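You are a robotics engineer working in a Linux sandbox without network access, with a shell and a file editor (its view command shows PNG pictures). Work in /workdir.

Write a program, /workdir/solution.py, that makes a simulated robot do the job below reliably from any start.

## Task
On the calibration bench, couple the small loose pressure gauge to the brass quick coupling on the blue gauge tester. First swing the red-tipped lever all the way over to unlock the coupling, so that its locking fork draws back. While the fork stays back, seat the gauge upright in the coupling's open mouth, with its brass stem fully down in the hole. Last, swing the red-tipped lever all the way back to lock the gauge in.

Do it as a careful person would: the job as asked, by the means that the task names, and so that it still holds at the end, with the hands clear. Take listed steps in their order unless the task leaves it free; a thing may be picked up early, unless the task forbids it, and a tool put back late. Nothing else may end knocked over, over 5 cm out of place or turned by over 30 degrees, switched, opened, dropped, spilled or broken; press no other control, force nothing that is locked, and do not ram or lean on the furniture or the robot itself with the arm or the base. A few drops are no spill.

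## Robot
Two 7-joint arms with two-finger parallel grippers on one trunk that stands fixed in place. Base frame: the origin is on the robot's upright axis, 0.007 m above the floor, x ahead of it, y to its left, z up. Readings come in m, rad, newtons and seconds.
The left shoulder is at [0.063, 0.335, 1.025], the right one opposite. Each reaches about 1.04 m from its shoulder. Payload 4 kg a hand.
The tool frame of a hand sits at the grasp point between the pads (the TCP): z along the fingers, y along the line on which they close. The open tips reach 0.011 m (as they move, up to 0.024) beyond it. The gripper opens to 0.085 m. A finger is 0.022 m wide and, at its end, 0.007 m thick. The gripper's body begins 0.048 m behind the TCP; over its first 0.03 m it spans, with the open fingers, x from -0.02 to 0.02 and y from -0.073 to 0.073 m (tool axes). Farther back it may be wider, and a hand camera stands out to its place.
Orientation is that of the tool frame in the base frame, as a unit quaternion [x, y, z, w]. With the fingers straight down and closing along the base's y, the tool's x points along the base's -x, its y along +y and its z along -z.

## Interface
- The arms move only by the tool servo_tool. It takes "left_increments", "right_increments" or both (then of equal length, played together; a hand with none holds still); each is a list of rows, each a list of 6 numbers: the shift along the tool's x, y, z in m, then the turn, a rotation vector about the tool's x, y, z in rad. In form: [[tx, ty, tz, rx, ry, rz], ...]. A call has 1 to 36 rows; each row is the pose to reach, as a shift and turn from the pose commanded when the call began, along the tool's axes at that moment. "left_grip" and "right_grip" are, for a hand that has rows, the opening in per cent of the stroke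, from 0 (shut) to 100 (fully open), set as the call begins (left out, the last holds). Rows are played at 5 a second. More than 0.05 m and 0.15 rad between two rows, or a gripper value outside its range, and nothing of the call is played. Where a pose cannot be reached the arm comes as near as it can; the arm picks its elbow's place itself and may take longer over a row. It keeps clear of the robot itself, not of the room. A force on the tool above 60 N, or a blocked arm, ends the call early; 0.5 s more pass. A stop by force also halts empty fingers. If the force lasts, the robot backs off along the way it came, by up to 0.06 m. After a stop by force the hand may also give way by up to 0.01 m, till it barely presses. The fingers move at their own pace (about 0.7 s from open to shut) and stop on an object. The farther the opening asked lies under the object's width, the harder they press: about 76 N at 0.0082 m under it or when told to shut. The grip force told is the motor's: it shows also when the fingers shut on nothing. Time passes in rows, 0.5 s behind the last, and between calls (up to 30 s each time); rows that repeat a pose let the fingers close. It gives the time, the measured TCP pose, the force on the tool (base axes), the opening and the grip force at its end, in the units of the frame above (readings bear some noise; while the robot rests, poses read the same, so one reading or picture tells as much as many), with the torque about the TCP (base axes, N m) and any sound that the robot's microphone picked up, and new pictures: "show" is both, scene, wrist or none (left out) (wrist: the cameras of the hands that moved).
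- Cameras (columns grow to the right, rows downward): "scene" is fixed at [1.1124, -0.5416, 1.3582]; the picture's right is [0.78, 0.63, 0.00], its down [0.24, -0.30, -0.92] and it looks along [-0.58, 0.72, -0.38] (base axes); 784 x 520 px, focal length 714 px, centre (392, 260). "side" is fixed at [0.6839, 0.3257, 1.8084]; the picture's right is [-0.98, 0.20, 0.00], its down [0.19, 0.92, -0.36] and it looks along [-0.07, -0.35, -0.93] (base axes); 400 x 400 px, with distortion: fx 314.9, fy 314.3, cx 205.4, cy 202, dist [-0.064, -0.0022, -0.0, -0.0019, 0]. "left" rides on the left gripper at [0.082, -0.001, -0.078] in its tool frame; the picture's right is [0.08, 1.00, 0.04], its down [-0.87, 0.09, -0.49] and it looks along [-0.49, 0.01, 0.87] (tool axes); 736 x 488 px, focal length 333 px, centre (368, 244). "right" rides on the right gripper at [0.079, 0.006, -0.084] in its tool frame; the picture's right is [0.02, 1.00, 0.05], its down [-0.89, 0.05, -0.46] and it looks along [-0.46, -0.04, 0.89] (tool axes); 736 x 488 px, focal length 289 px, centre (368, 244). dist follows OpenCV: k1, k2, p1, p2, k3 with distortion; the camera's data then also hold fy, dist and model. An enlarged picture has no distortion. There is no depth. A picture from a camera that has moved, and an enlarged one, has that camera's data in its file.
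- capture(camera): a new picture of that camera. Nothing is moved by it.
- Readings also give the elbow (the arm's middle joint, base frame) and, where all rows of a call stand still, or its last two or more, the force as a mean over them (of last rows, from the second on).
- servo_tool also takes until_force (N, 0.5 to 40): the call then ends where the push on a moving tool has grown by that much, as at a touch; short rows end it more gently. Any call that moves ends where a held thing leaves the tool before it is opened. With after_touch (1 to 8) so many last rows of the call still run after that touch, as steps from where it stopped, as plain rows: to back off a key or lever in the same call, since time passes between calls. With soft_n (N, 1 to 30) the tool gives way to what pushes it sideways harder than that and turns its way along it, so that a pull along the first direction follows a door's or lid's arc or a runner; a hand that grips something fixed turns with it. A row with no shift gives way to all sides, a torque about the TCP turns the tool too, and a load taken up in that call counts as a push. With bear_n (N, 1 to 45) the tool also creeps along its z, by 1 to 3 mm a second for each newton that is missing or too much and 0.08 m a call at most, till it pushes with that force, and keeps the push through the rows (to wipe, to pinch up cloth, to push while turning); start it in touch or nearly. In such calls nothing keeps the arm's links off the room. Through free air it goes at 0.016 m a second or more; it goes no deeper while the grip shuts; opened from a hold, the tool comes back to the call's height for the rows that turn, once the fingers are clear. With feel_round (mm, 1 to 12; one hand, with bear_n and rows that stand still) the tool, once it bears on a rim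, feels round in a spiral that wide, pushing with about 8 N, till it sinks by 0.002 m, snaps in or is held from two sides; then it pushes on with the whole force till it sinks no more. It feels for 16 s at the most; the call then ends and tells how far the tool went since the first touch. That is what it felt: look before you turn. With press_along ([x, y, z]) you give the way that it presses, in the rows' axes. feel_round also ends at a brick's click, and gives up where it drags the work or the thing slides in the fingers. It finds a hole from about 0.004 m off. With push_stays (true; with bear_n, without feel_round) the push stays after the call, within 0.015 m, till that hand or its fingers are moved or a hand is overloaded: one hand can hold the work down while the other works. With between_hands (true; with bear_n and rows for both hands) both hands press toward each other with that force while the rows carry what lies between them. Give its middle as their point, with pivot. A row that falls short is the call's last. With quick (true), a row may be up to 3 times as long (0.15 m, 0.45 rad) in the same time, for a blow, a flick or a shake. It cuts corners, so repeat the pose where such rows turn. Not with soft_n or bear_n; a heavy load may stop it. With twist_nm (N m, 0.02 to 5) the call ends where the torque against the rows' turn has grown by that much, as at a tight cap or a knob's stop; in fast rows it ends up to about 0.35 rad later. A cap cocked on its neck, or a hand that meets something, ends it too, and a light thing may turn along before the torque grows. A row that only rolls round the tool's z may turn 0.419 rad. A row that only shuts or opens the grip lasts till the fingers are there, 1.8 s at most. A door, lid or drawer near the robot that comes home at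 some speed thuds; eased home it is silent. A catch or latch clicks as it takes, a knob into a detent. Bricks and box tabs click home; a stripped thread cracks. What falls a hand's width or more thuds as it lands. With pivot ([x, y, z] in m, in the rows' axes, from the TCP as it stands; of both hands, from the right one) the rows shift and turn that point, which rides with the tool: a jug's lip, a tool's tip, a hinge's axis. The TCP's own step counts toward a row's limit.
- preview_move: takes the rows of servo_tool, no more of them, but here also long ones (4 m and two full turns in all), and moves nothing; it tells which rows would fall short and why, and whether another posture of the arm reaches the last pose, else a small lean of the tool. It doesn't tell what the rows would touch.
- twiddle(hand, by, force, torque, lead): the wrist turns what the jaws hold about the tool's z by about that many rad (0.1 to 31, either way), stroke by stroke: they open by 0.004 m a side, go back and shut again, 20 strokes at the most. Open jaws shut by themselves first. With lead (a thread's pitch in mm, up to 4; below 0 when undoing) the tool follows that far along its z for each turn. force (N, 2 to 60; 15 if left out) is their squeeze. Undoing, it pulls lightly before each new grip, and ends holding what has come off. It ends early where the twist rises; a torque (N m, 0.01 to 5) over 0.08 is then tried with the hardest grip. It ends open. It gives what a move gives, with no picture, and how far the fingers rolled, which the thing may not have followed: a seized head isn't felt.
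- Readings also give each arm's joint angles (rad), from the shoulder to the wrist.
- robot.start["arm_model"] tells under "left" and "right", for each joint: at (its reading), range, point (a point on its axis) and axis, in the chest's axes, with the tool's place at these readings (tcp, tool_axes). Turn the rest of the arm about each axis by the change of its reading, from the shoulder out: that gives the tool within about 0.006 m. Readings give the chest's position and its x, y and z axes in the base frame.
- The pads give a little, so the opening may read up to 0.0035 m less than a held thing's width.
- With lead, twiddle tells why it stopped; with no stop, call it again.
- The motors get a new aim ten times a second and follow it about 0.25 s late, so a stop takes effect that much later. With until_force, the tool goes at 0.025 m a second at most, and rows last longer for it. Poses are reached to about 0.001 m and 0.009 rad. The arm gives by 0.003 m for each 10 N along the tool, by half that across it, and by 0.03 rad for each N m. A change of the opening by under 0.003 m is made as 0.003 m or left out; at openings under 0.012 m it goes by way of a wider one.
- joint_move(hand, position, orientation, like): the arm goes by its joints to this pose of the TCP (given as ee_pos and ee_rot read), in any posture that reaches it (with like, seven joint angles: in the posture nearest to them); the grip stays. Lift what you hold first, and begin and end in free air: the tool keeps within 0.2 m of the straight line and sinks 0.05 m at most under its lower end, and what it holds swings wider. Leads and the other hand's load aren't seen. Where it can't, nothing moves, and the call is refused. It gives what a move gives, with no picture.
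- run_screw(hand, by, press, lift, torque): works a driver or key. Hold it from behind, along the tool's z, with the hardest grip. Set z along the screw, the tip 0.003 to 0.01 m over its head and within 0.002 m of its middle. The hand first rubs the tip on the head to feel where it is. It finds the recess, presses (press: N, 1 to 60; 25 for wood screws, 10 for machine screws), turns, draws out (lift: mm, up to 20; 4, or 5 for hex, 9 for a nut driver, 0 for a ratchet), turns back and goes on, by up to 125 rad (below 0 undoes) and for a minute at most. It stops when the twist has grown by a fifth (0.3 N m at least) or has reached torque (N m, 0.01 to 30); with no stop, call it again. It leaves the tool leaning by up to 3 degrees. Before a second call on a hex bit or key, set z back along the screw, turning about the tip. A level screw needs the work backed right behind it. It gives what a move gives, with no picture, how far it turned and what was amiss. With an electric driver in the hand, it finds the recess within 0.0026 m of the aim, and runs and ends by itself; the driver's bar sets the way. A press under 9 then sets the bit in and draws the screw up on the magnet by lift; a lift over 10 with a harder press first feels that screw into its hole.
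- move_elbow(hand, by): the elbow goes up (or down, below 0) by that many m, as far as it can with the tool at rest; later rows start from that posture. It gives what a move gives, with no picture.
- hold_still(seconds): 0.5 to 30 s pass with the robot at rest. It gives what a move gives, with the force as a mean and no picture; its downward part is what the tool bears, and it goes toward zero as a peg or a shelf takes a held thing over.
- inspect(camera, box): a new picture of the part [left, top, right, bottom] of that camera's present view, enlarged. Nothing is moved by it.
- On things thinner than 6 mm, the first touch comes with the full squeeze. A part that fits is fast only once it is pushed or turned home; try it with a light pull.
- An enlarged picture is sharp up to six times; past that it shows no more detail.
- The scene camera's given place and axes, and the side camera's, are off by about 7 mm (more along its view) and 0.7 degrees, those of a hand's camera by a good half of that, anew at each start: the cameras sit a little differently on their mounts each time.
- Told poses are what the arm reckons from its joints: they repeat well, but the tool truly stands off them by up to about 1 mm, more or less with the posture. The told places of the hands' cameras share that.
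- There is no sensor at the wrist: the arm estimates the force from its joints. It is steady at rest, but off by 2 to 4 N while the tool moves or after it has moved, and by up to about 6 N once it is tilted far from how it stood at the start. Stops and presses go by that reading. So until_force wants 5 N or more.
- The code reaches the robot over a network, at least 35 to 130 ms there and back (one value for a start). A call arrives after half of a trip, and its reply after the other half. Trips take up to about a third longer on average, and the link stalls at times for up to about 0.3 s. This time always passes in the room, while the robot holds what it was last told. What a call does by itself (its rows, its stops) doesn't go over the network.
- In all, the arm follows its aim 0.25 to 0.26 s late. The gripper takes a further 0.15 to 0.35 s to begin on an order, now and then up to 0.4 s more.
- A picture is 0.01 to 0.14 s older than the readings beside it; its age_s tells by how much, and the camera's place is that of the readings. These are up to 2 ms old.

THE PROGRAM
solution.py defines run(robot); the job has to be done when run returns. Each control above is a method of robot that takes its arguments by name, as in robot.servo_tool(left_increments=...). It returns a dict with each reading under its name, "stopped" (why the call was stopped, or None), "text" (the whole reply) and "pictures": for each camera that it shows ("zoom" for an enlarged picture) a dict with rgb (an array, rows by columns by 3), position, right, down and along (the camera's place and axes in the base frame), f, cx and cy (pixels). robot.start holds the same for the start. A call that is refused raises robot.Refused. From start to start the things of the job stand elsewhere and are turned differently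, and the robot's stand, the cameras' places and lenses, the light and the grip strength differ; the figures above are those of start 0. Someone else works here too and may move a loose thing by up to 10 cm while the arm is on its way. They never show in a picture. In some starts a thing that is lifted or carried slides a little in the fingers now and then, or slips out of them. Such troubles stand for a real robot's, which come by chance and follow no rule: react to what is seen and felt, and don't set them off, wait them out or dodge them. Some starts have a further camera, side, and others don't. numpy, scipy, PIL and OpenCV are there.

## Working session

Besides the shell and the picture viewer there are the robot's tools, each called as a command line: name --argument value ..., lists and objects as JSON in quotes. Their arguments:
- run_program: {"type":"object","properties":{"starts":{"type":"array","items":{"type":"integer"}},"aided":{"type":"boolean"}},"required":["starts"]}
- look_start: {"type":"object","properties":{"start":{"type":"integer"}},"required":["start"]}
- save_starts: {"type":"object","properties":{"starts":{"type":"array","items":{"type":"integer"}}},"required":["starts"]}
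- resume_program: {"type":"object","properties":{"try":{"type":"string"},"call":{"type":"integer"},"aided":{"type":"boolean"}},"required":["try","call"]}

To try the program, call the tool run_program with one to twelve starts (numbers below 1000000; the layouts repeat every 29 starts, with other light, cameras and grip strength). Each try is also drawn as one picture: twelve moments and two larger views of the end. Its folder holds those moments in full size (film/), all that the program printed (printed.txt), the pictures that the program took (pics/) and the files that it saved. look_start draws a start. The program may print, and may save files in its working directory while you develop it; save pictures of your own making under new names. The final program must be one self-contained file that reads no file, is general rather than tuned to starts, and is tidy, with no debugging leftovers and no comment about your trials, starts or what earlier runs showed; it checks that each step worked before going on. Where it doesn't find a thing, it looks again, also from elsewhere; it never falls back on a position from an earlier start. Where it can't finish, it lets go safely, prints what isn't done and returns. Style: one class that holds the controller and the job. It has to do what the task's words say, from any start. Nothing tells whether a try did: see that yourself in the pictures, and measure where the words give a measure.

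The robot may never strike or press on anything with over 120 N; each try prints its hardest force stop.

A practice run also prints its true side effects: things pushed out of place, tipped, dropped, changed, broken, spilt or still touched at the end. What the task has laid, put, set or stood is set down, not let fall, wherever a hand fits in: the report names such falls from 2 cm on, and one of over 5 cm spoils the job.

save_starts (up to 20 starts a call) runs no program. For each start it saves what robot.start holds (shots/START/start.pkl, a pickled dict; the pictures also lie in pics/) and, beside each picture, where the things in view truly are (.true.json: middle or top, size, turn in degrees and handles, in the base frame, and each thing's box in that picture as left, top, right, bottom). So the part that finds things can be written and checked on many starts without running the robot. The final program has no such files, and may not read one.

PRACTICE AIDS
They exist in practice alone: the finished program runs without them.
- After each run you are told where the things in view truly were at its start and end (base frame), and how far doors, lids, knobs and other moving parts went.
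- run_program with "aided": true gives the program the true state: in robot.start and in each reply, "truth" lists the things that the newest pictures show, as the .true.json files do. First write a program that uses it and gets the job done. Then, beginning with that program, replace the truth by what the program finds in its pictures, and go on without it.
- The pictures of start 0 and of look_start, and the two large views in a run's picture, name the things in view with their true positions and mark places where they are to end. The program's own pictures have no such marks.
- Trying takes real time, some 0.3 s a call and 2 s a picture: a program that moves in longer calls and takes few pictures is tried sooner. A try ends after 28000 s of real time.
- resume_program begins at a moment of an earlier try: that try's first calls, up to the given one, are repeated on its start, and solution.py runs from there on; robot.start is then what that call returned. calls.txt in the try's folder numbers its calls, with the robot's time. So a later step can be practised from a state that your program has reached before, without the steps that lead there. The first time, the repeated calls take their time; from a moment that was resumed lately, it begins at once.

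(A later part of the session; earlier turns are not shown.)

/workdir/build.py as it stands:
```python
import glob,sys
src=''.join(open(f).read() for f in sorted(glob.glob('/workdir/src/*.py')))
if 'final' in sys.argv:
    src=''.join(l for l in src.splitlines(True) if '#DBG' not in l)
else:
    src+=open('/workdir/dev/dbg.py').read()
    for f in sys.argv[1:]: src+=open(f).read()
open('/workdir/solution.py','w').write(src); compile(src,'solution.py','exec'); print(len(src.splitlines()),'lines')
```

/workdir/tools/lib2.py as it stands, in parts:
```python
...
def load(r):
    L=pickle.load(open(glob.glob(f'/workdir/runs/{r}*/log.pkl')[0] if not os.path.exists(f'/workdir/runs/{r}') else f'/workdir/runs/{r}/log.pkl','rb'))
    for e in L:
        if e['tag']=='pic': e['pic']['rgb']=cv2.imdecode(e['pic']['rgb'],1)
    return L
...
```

```bash
cd /workdir && sed -n '/drag /,$p' runs/038_start248/notes.txt | grep -v "vantage\|rough" | cut -c1-420 | head -90
```

```text
373/70 drag right [-40.0 -20.0 0.0] (az 30 tilt 72 roll -0)
390/75   arm right [-0.2 -0.2 0.0 1.5 -0.0 1.0 0.0] elbow z 144.0 off 0.5 0.181
401/81   arm right [-0.0 1.1 -0.6 1.1 0.3 -0.2 0.2] elbow z 121.3 off 2.2 0.417
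401/83 last look 4 0.36 [-0.4 0.1 -0.5]
408/85 STOP stopped in row 17 (right hand): the force on the tool changed by as mu [2.0 0.8 -1.3]
408/85 touch [0.4 -0.4 0.7] [2.0 0.8 -1.3]
410/86 dragged [3.3 1.2 -1.7] [4.2 2.1 9.5] t: 409.7
left_ee_pos: [0.5181, 0.4489, 1.3248]
left_ee_rot: [0.899, 0.111, 0.42, -0.049]
left_ft_force: [0.0, 1.5, 0.8]
left_torque: [-0.22, -0.29, 0.02]
left_opening: 0.0852
left_finger_force: 0.1
left_joint angles: [-0.183, -0.161, 0.07, 1.461, -0.002, 0.969, 0.012]
left_elbow: [-0.0061, 0.3228, 1.4398]
right_ee_pos: [0.8794, -0.061, 0.8989]
right_ee_rot: [0.773, 0.209, 0.579, -0.154]
right_ft_force: [4.2, 2.1, 9.5]
right_torque: [0.39, -0.57, 0.06]
right_opening: 0.0
right_finger_force: 60.1
right_joint angles: [-0.066, 1.162, -0.545, 1.34, 0.358, -0.473, 0.264]
right_elbow: [0.4439, -0.3621, 1.1951]
right joints allow a turn about the tool's z of: [6.283, -5.76]
chest position: [-0.0004, 0.0002, 1.0247]
chest axes: [[1.0, 0.0, 0.0003], [0.0, 1.0, -0.0001], [-0.0003, 0.0001, 1.0]]
418/90   arm right [0.3 0.5 -0.1 1.3 0.1 0.6 -0.0] elbow z 140.4 off 1.2 0.197
420/93   arm right [-0.5 0.6 -0.8 1.5 -0.2 0.3 0.8] elbow z 136.3 off 0.318 0.381
424/97   arm right [1.3 0.6 0.9 1.5 0.0 0.4 -0.6] elbow z 136.3 off 1.8 0.403
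425/100   arm right [1.3 0.6 1.0 2.0 0.1 -0.4 -0.6] elbow z 136.4 off 1.2 0.266
430/104   arm right [-0.1 0.9 0.4 0.8 1.9 -1.3 -1.7] elbow z 128.6 off 0.779 0.339
430/105 probe 0.664 [720.7 -251.9 854.0]
430/105 probe 0.511 [724.8 -393.9 854.0]
430/105 probe 0.625 [722.6 -322.8 854.0]
448/108   arm right [0.5 0.7 0.1 1.7 2.2 0.2 -2.4] elbow z 134.8 off 1.5 0.252
453/112   arm right [-0.1 0.8 0.3 1.0 1.9 -1.2 -1.5] elbow z 131.4 off 1.4 0.207
453/113 fine 0.611 at [13.4 -114.5 14.9] tilt 86.7 yaw 68.1 stem 0.376 | err [1.5 0.6 0.9] tilt 86 yaw -112.0
453/113 pick right 0.068 4.2 cost 10.9 (az 29 tilt 52 roll 8) seat (az 31 tilt 57 roll 123)
462/117   arm right [0.4 0.9 0.3 1.2 1.7 -0.4 -1.8] elbow z 127.5 off 1.8 0.458
462/119 last look 4 0.594 [-0.6 -0.8 -0.4]
468/121 hold 0.0681 29.7 [2.4 0.0 -2.0] [0.4 0.6 0.4]
470/123 load 0.585 at [11.5 -114.4 76.4] tilt 86.4 yaw 67.8 off [-1.5 -0.8 1.2] foot [-1.5 -0.8 1.2] | err [-0.4 0.7 2.3] tilt 86 yaw -111.0
470/124 SHORT 33 right hand would fall short: row 9, 10, 11, 12, 13, 14, 15, 16, 17 (row 9: joint 7 at its end (1 is at the shoulder); short by 0.011 m and 0.175 rad; another posture of the arm reaches the last pose) [0.5 1.0 0.5 1.0 1.9 -0.5 -2.2]
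480/129 REFUSED swing right [1.7 0.3 2.5 1.5 2.5 -1.1 -2.6]
480/130 REFUSED swing right [1.7 0.3 2.5 1.5 2.5 -1.1 -2.6]
480/131 REFUSED swing right [1.7 0.3 2.5 1.5 2.5 -1.1 -2.6]
480/132 SHORT 27 right hand would fall short: row 9, 10, 11, 12, 13, 14, 15, 16, 17, 18, 19, 20, 21, 22, 23, 24, 25, 26, 27 (row 9: joint 7 at its end (1 is at the shoulder); short by 0.016 m and 0.052 rad; another posture of the arm reaches the last pose) [1.7 0.3 2.5 1.5 2.5 -1.1 -2.6]
480/132 SHUN right (az 31 tilt 57 roll 123)
480/132 aside 2.5 [-170.0 -200.0 68.0] (az 30 tilt 57 roll 123)
480/133 SHORT 23 right hand would fall short: row 11, 12, 13, 14, 15, 16, 17, 18, 19, 20, 21, 22, 23 (row 11: joint 7 at its end (1 is at the shoulder); short by 0.019 m and 0.07 rad; another posture of the arm reaches the last pose) [1.7 0.3 2.5 1.5 2.5 -1.1 -2.6]
480/134 REFUSED swing right [1.7 0.3 2.5 1.5 2.5 -1.1 -2.6]
480/135 REFUSED swing right [1.7 0.3 2.5 1.5 2.5 -1.1 -2.6]
480/136 REFUSED swing right [1.7 0.3 2.5 1.5 2.5 -1.1 -2.6]
480/137 SHORT 23 right hand would fall short: row 11, 12, 13, 14, 15, 16, 17, 18, 19, 20, 21, 22, 23 (row 11: joint 7 at its end (1 is at the shoulder); short by 0.019 m and 0.07 rad; another posture of the arm reaches the last pose) [1.7 0.3 2.5 1.5 2.5 -1.1 -2.6]
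480/137 SHUN right (az 30 tilt 57 roll 123)
480/137 SETBACK there is no free place for the gauge
480/137 aside 2.8 [-170.0 -120.0 68.0] (az 50 tilt 57 roll 123)
480/138 SHORT 35 right hand would fall short: row 4, 5, 6, 7, 8, 9, 10, 11, 12, 13, 14, 15, 16, 17, 18 (row 4: joint 7 at its end (1 is at the shoulder); short by 0.006 m and 0.035 rad; another posture of the arm reaches the last pose) [1.7 0.3 2.5 1.5 2.5 -1.1 -2.6]
480/139 REFUSED swing right [1.7 0.3 2.5 1.5 2.5 -1.1 -2.6]
480/140 REFUSED swing right [1.7 0.3 2.5 1.5 2.5 -1.1 -2.6]
480/141 REFUSED swing right [1.7 0.3 2.5 1.5 2.5 -1.1 -2.6]
480/142 SHORT 35 right hand would fall short: row 4, 5, 6, 7, 8, 9, 10, 11, 12, 13, 14, 15, 16, 17, 18 (row 4: joint 7 at its end (1 is at the shoulder); short by 0.006 m and 0.035 rad; another posture of the arm reaches the last pose) [1.7 0.3 2.5 1.5 2.5 -1.1 -2.6]
480/142 SHUN right (az 50 tilt 57 roll 123)
480/142 aside 3.5 [-20.0 -160.0 68.0] (az 10 tilt 57 roll 123)
480/143 SHORT 37 right hand would fall short: row 4, 5, 6, 7, 8, 9, 10, 11, 12, 13, 14, 15, 16, 17, 18, 19 (row 4: joint 7 at its end (1 is at the shoulder); short by 0.011 m and 0.052 rad; another posture of the arm reaches the last pose) [1.7 0.3 2.5 1.5 2.5 -1.1 -2.6]
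480/144 REFUSED swing right [1.7 0.3 2.5 1.5 2.5 -1.1 -2.6]
480/145 REFUSED swing right [1.7 0.3 2.5 1.5 2.5 -1.1 -2.6]
480/146 REFUSED swing right [1.7 0.3 2.5 1.5 2.5 -1.1 -2.6]
480/147 SHORT 37 right hand would fall short: row 4, 5, 6, 7, 8, 9, 10, 11, 12, 13, 14, 15, 16, 17, 18, 19 (row 4: joint 7 at its end (1 is at the shoulder); short by 0.011 m and 0.052 rad; another posture of the arm reaches the last pose) [1.7 0.3 2.5 1.5 2.5 -1.1 -2.6]
480/147 SHUN right (az 10 tilt 57 roll 123)
480/147 STEP seating the gauge
480/147 aside 3.5 [-170.0 -120.0 68.0] (az 30 tilt 57 roll 123)
480/148 SHORT 21 right hand would fall short: row 11, 12, 13, 14, 15, 16, 17, 18, 19, 20, 21 (row 11: joint 7 at its end (1 is at the shoulder); short by 0.017 m and 0.07 rad; another posture of the arm reaches the last pose) [1.7 0.3 2.5 1.5 2.5 -1.1 -2.6]
480/149 REFUSED swing right [1.7 0.3 2.5 1.5 2.5 -1.1 -2.6]
480/150 REFUSED swing right [1.7 0.3 2.5 1.5 2.5 -1.1 -2.6]
480/151 REFUSED swing right [1.7 0.3 2.5 1.5 2.5 -1.1 -2.6]
480/152 SHORT 21 right hand would fall short: row 11, 12, 13, 14, 15, 16, 17, 18, 19, 20, 21 (row 11: joint 7 at its end (1 is at the shoulder); short by 0.017 m and 0.07 rad; another posture of the arm reaches the last pose) [1.7 0.3 2.5 1.5 2.5 -1.1 -2.6]
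480/152 SHUN right (az 30 tilt 57 roll 123)
480/152 SETBACK there is no free place for the gauge
480/152 aside 3.6 [-110.0 -180.0 68.0] (az 10 tilt 57 roll 123)
480/153 SHORT 38 right hand would fall short: row 4, 5, 6, 7, 8, 9, 10, 11, 12, 13, 14, 15, 16, 17, 18, 19 (row 4: joint 7 at its end (1 is at the shoulder); short by 0.02 m and 0.105 rad; another posture of the arm reaches the last pose) [1.7 0.3 2.5 1.5 2.5 -1.1 -2.6]
480/154 REFUSED swing right [1.7 0.3 2.5 1.5 2.5 -1.1 -2.6]
480/155 REFUSED swing right [1.7 0.3 2.5 1.5 2.5 -1.1 -2.6]
480/156 REFUSED swing right [1.7 0.3 2.5 1.5 2.5 -1.1 -2.6]
480/157 SHORT 38 right hand would fall short: row 4, 5, 6, 7, 8, 9, 10, 11, 12, 13, 14, 15, 16, 17, 18, 19 (row 4: joint 7 at its end (1 is at the shoulder); short by 0.02 m and 0.105 rad; another posture of the arm reaches the last pose) [1.7 0.3 2.5 1.5 2.5 -1.1 -2.6]
480/157 SHUN right (az 10 tilt 57 roll 123)
480/157 aside 4.1 [-80.0 -120.0 68.0] (az 30 tilt 57 roll 123)
480/158 SHORT 34 right hand would fall short: row 4, 5, 6, 7, 8, 9, 10, 11, 12, 13, 14, 15, 16, 17 (row 4: joint 7 at its end (1 is at the shoulder); short by 0.049 m and 0.209 rad; another posture of the arm reaches the last pose) [1.7 0.3 2.5 1.5 2.5 -1.1 -2.6]
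480/159 REFUSED swing right [1.7 0.3 2.5 1.5 2.5 -1.1 -2.6]
480/160 REFUSED swing right [1.7 0.3 2.5 1.5 2.5 -1.1 -2.6]
```

View /workdir/runs/038_start248/film.png

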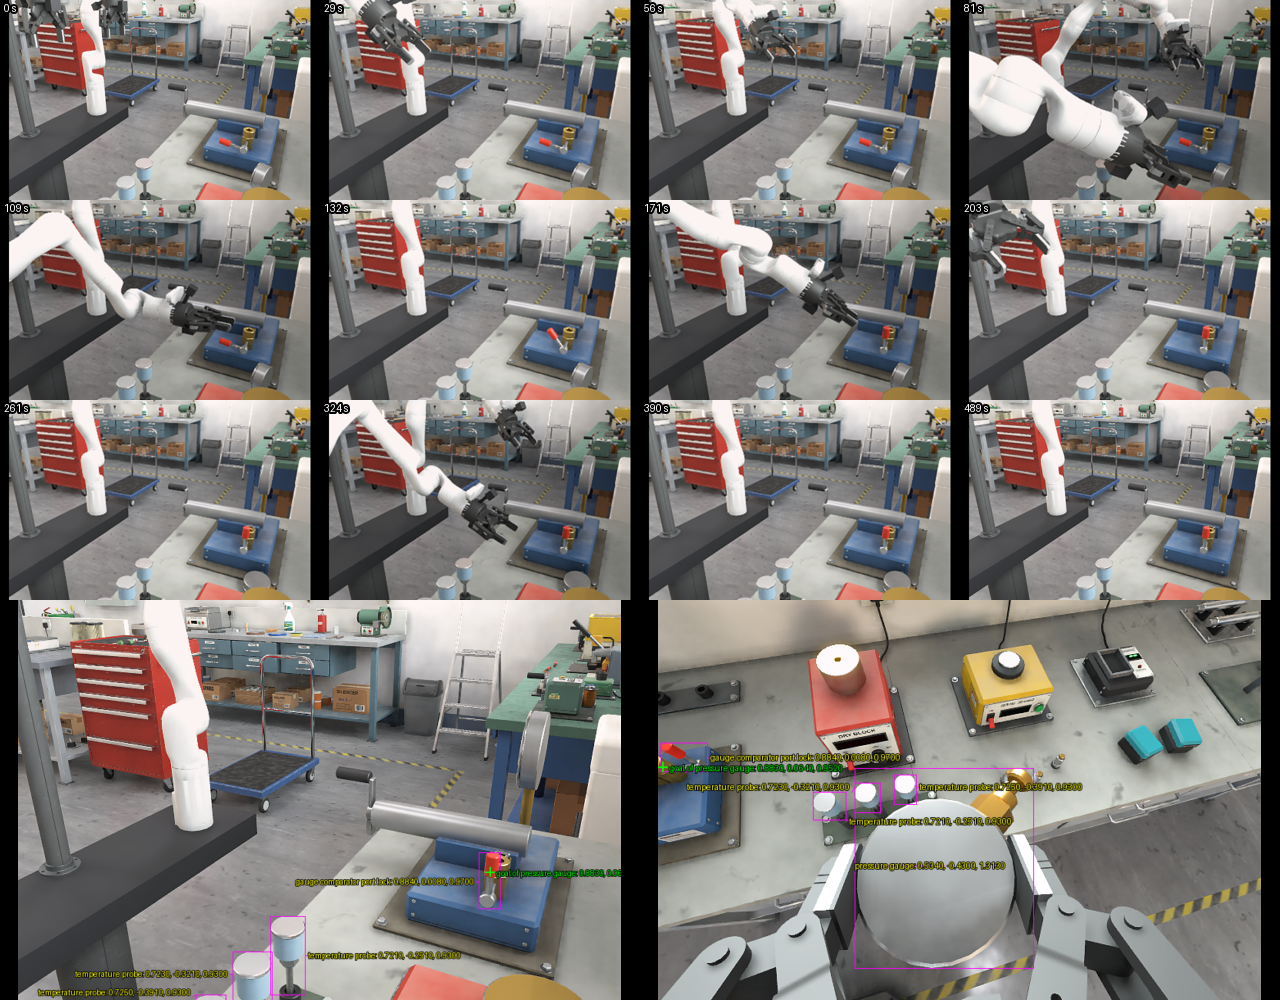

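```bash
cd /workdir && grep -c "REFUSED" runs/0[23]*/notes.txt | grep -v ":0"; grep -h "REFUSED" runs/0[23]*/notes.txt | cut -d' ' -f2- | sort | uniq -c | sort -rn | head -20; sed -n 260,268p runs/038_start248/calls.txt; wc -l runs/038_start248/calls.txt; cat tools/kin.py; python3 -c "
import pickle; d=pickle.load(open('shots/0/start.pkl','rb')); m=d['arm_model']['right']
for k,v in m.items(): print(k,v)"; grep -n "def swing_arm" -A40 src/50_job.py
```

```text
runs/038_start248/notes.txt:45
     45 REFUSED swing right [1.7 0.3 2.5 1.5 2.5 -1.1 -2.6]
260 470.9 s preview_move
261 473.2 s servo_tool
262 475.3 s servo_tool
263 477.5 s servo_tool
264 479.5 s servo_tool
265 479.7 s preview_move
266 480.0 s preview_move
267 480.2 s preview_move
268 480.5 s preview_move
293 runs/038_start248/calls.txt
from lib2 import *
D=pickle.load(open('/workdir/shots/0/start.pkl','rb'))
CH=pose(D['chest position'],np.transpose(D['chest axes']))
def fk(q,h='right'):
    m=D['arm_model'][h]; T=CH.copy(); ax=[];pt=[]
    for i in range(7):
        a=np.array(m['axis'][i]);p=np.array(m['point'][i]); ax.append(T[:3,:3]@a); pt.append(apply(T,p))
        R=turn(unit(a)*(q[i]-m['at'][i])); T=T@pose(p-R@p,R)
    T=T@pose(m['tcp'],np.transpose(m['tool_axes']))
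    J=np.array([np.r_[np.cross(a,T[:3,3]-p),a] for a,p in zip(ax,pt)]).T
    return T,J,np.array(pt)
def null(J): return np.linalg.svd(J)[2][-1]
at [0.0665, 0.29287, -0.55152, 1.27758, 0.15167, 1.61268, 2.54905]
range [[-3.05433, 3.05433], [-2.19911, 2.19911], [-3.05433, 3.05433], [0.03491, 2.53073], [-3.05433, 3.05433], [-2.04204, 2.04204], [-3.05433, 3.05433]]
point [[0.06, -0.33, -0.1284], [0.0604, -0.3354, 0.0], [0.1214, -0.3377, 0.2014], [0.1784, -0.3285, 0.4038], [0.3476, -0.207, 0.4134], [0.4353, -0.1477, 0.4178], [0.4351, -0.1476, 0.2504]]
axis [[0.0, 0.0, 1.0], [-0.0664, 0.9978, 0.0], [-0.288, -0.0192, -0.9574], [-0.5572, 0.8165, 0.1513], [-0.8289, -0.5579, -0.0414], [-0.5584, 0.8296, 0.0002], [0.0006, 0.0001, 1.0]]
slides [False, False, False, False, False, False, False]
tcp [0.4351, -0.1476, 0.1083]
tool_axes [[-1.0, 0.0001, 0.0006], [0.0001, 1.0, -0.0001], [-0.0006, -0.0001, -1.0]]
780:    def swing_arm(self, hand, azimuth):
781-        """Go by the joints to the high resting pose, elbow up, that points this way or, failing that, further out."""
782-        for aim in azimuth + SIDE[hand] * np.array([0, 15, 35]) * DEG:
783-            goal = self.rest_pose(hand, aim)
784-            with suppress(self.robot.Refused):
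785-                self.take_in(self.robot.joint_move(
786-                    hand=hand, position=goal[:3, 3].tolist(),
787-                    orientation=Rotation.from_matrix(goal[:3, :3]).as_quat().tolist(),
788-                    like=[float(-SIDE[hand] * aim), -0.17, 0, 1.47, 0, 0.97, 0]))
789-                note_arm(self, hand, goal)  #DBG
790-                return
791-            note("REFUSED swing", hand, self.readings[f"{hand}_joint angles"])  #DBG
792-
793-    def rest(self, hand, unwind=False):
794-        """Bring the hand up and out of the other's way."""
795-        azimuth = 0.5 * heading(self.tester[:3, 3]) + SIDE[hand] * 12 * DEG
796-        goal = self.rest_pose(hand, azimuth)
797-        for _ in range(3):
798-            if gap_between(self.tool(hand), goal)[0] < 0.02:
799-                break
800-            path = self.route(hand, goal)
801-            if path is not None and not self.glide(hand, path):
802-                break
803-            self.edge_away(hand)
804-        else:
805-            raise RuntimeError(f"the {hand} hand has no free way back")
806-        if unwind or self.is_wound_up(hand):
807-            self.swing_arm(hand, azimuth)
808-
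809-    def edge_away(self, hand):
810-        """Take a short step in the direction that gives the hand the most room."""
811-        paths = [[within_reach(self.shoulder[hand], shifted(self.tool(hand), way * far)) for far in (0.01, 0.02, 0.03)]
812-                 for way in unit(grid_of(*3 * [(-1, 0, 1)]))]
813-        freest = max(paths, key=lambda path: self.clearance(hand, self.balls_of(hand), path).sum())
814-        self.move(hand, freest, step=0.005, until_force=10)
815-
816-    def make_room_for(self, hand):
817-        self.rest(OTHER[hand])
818-        if self.is_wound_up(hand):
819-            self.rest(hand)
820-
```

```bash
cd /workdir && cat > dev/e9.py <<'EOF'

def run(robot):
    r = dict(robot.start)
    def show(tag): print(tag, r['t'], np.round(r['right_joint angles'], 2), np.round(r['right_ee_pos'], 3), np.round(r['right_elbow'], 3), r['right_finger_force'])
    show('start')
    def jm(tag, like, dz=0):
        try:
            r.update(robot.joint_move(hand='right', position=list(np.array(r['right_ee_pos']) + [0, 0, dz]), orientation=list(r['right_ee_rot']), like=like)); show(tag)
        except robot.Refused as e: print(tag, 'REFUSED', e)
    q = list(r['right_joint angles'])
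    jm('all', [-0.2, -0.17, 0, 1.47, 0, 0.97, 0])
    jm('wrist only', q[:4] + [0, 0.97, 0])
    q = list(r['right_joint angles'])
    jm('shoulder only', [-0.2, -0.17, 0, 1.47] + q[4:])
    jm('all', [-0.2, -0.17, 0, 1.47, 0, 0.97, 0])
EOF
python3 build.py dev/e9.py
```

```text
1715 lines
```

resume_program --try "038_start248" --call 264

```text
start 248: the program ran to its end; ended at 491 s after 4 calls; force stops 0; side effects: gauge is still touched; picture: runs/039_start248/film.png
truly, at the start (base frame, m): gauge comparator port lock middle [0.852, 0.007, 0.943], turned to 80.0 degrees (shut 0.0, open 80.0); pressure gauge middle [0.949, -0.071, 0.903], turned -104.0 degrees; gauge comparator test port top [0.883, 0.064, 0.952], turned -88.0 degrees; gauge comparator screw pump middle [0.625, 0.157, 0.994], turned to -0.0 degrees (shut 0.0, open 3600.0)
truly, at the end (base frame, m): gauge comparator port lock middle [0.884, 0.008, 0.97], turned to 0.1 degrees (shut 0.0, open 80.0); pressure gauge middle [0.531, -0.428, 1.308], turned -135.0 degrees; gauge comparator test port top [0.883, 0.064, 0.952], turned -88.0 degrees; temperature probe middle [0.725, -0.391, 0.93], turned -88.0 degrees; temperature probe middle [0.723, -0.321, 0.93], turned -88.0 degrees; temperature probe middle [0.721, -0.251, 0.93], turned -88.0 degrees
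truly, parts that move: gauge comparator port lock turns from 0 (shut) to 80 (open) degrees: 80 at the start, 0 to 80 on the way, 0.1 at the end; gauge comparator screw pump turns from 0 (shut) to 3600 (open) degrees: -0 at the start, -0 to -0 on the way, -0 at the end; dry block calibrator power switch turns from 0 (shut) to 56 (open) degrees: -0 at the start, -0 to -0 on the way, -0 at the end; dry block calibrator heat knob turns from 0 (shut) to 120 (open) degrees: 0 at the start, 0 to 0 on the way, 0 at the end; gauge comparator locking fork slides from 0 (shut) to 18 (open) mm: 0 at the start, 0 to 0 on the way, 0 at the end; vibration calibrator power switch turns from 0 (shut) to 56 (open) degrees: -0 at the start, -0 to -0 on the way, -0 at the end; gauge comparator vent valve turns from 0 (shut) to 90 (open) degrees: 0 at the start, 0 to 0 on the way, 0 at the end; calibration bench gauges drawer slides from 0 (shut) to 326 (open) mm: 0 at the start, 0 to 0 on the way, 0 at the end
start 482.9 [ 1.72  0.33  2.47  1.49  2.48 -1.14 -2.59] [ 0.521 -0.416  1.324] [ 0.055 -0.188  1.421] 27.8
all REFUSED it found no way there; nothing moved
wrist only REFUSED it found no way there; nothing moved
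shoulder only 490.6 [-0.45 -0.17 -0.18  1.48  3.02 -0.96 -3.03] [ 0.521 -0.416  1.324] [-0.008 -0.303  1.439] 22.9
all REFUSED it found no way there; nothing moved
```

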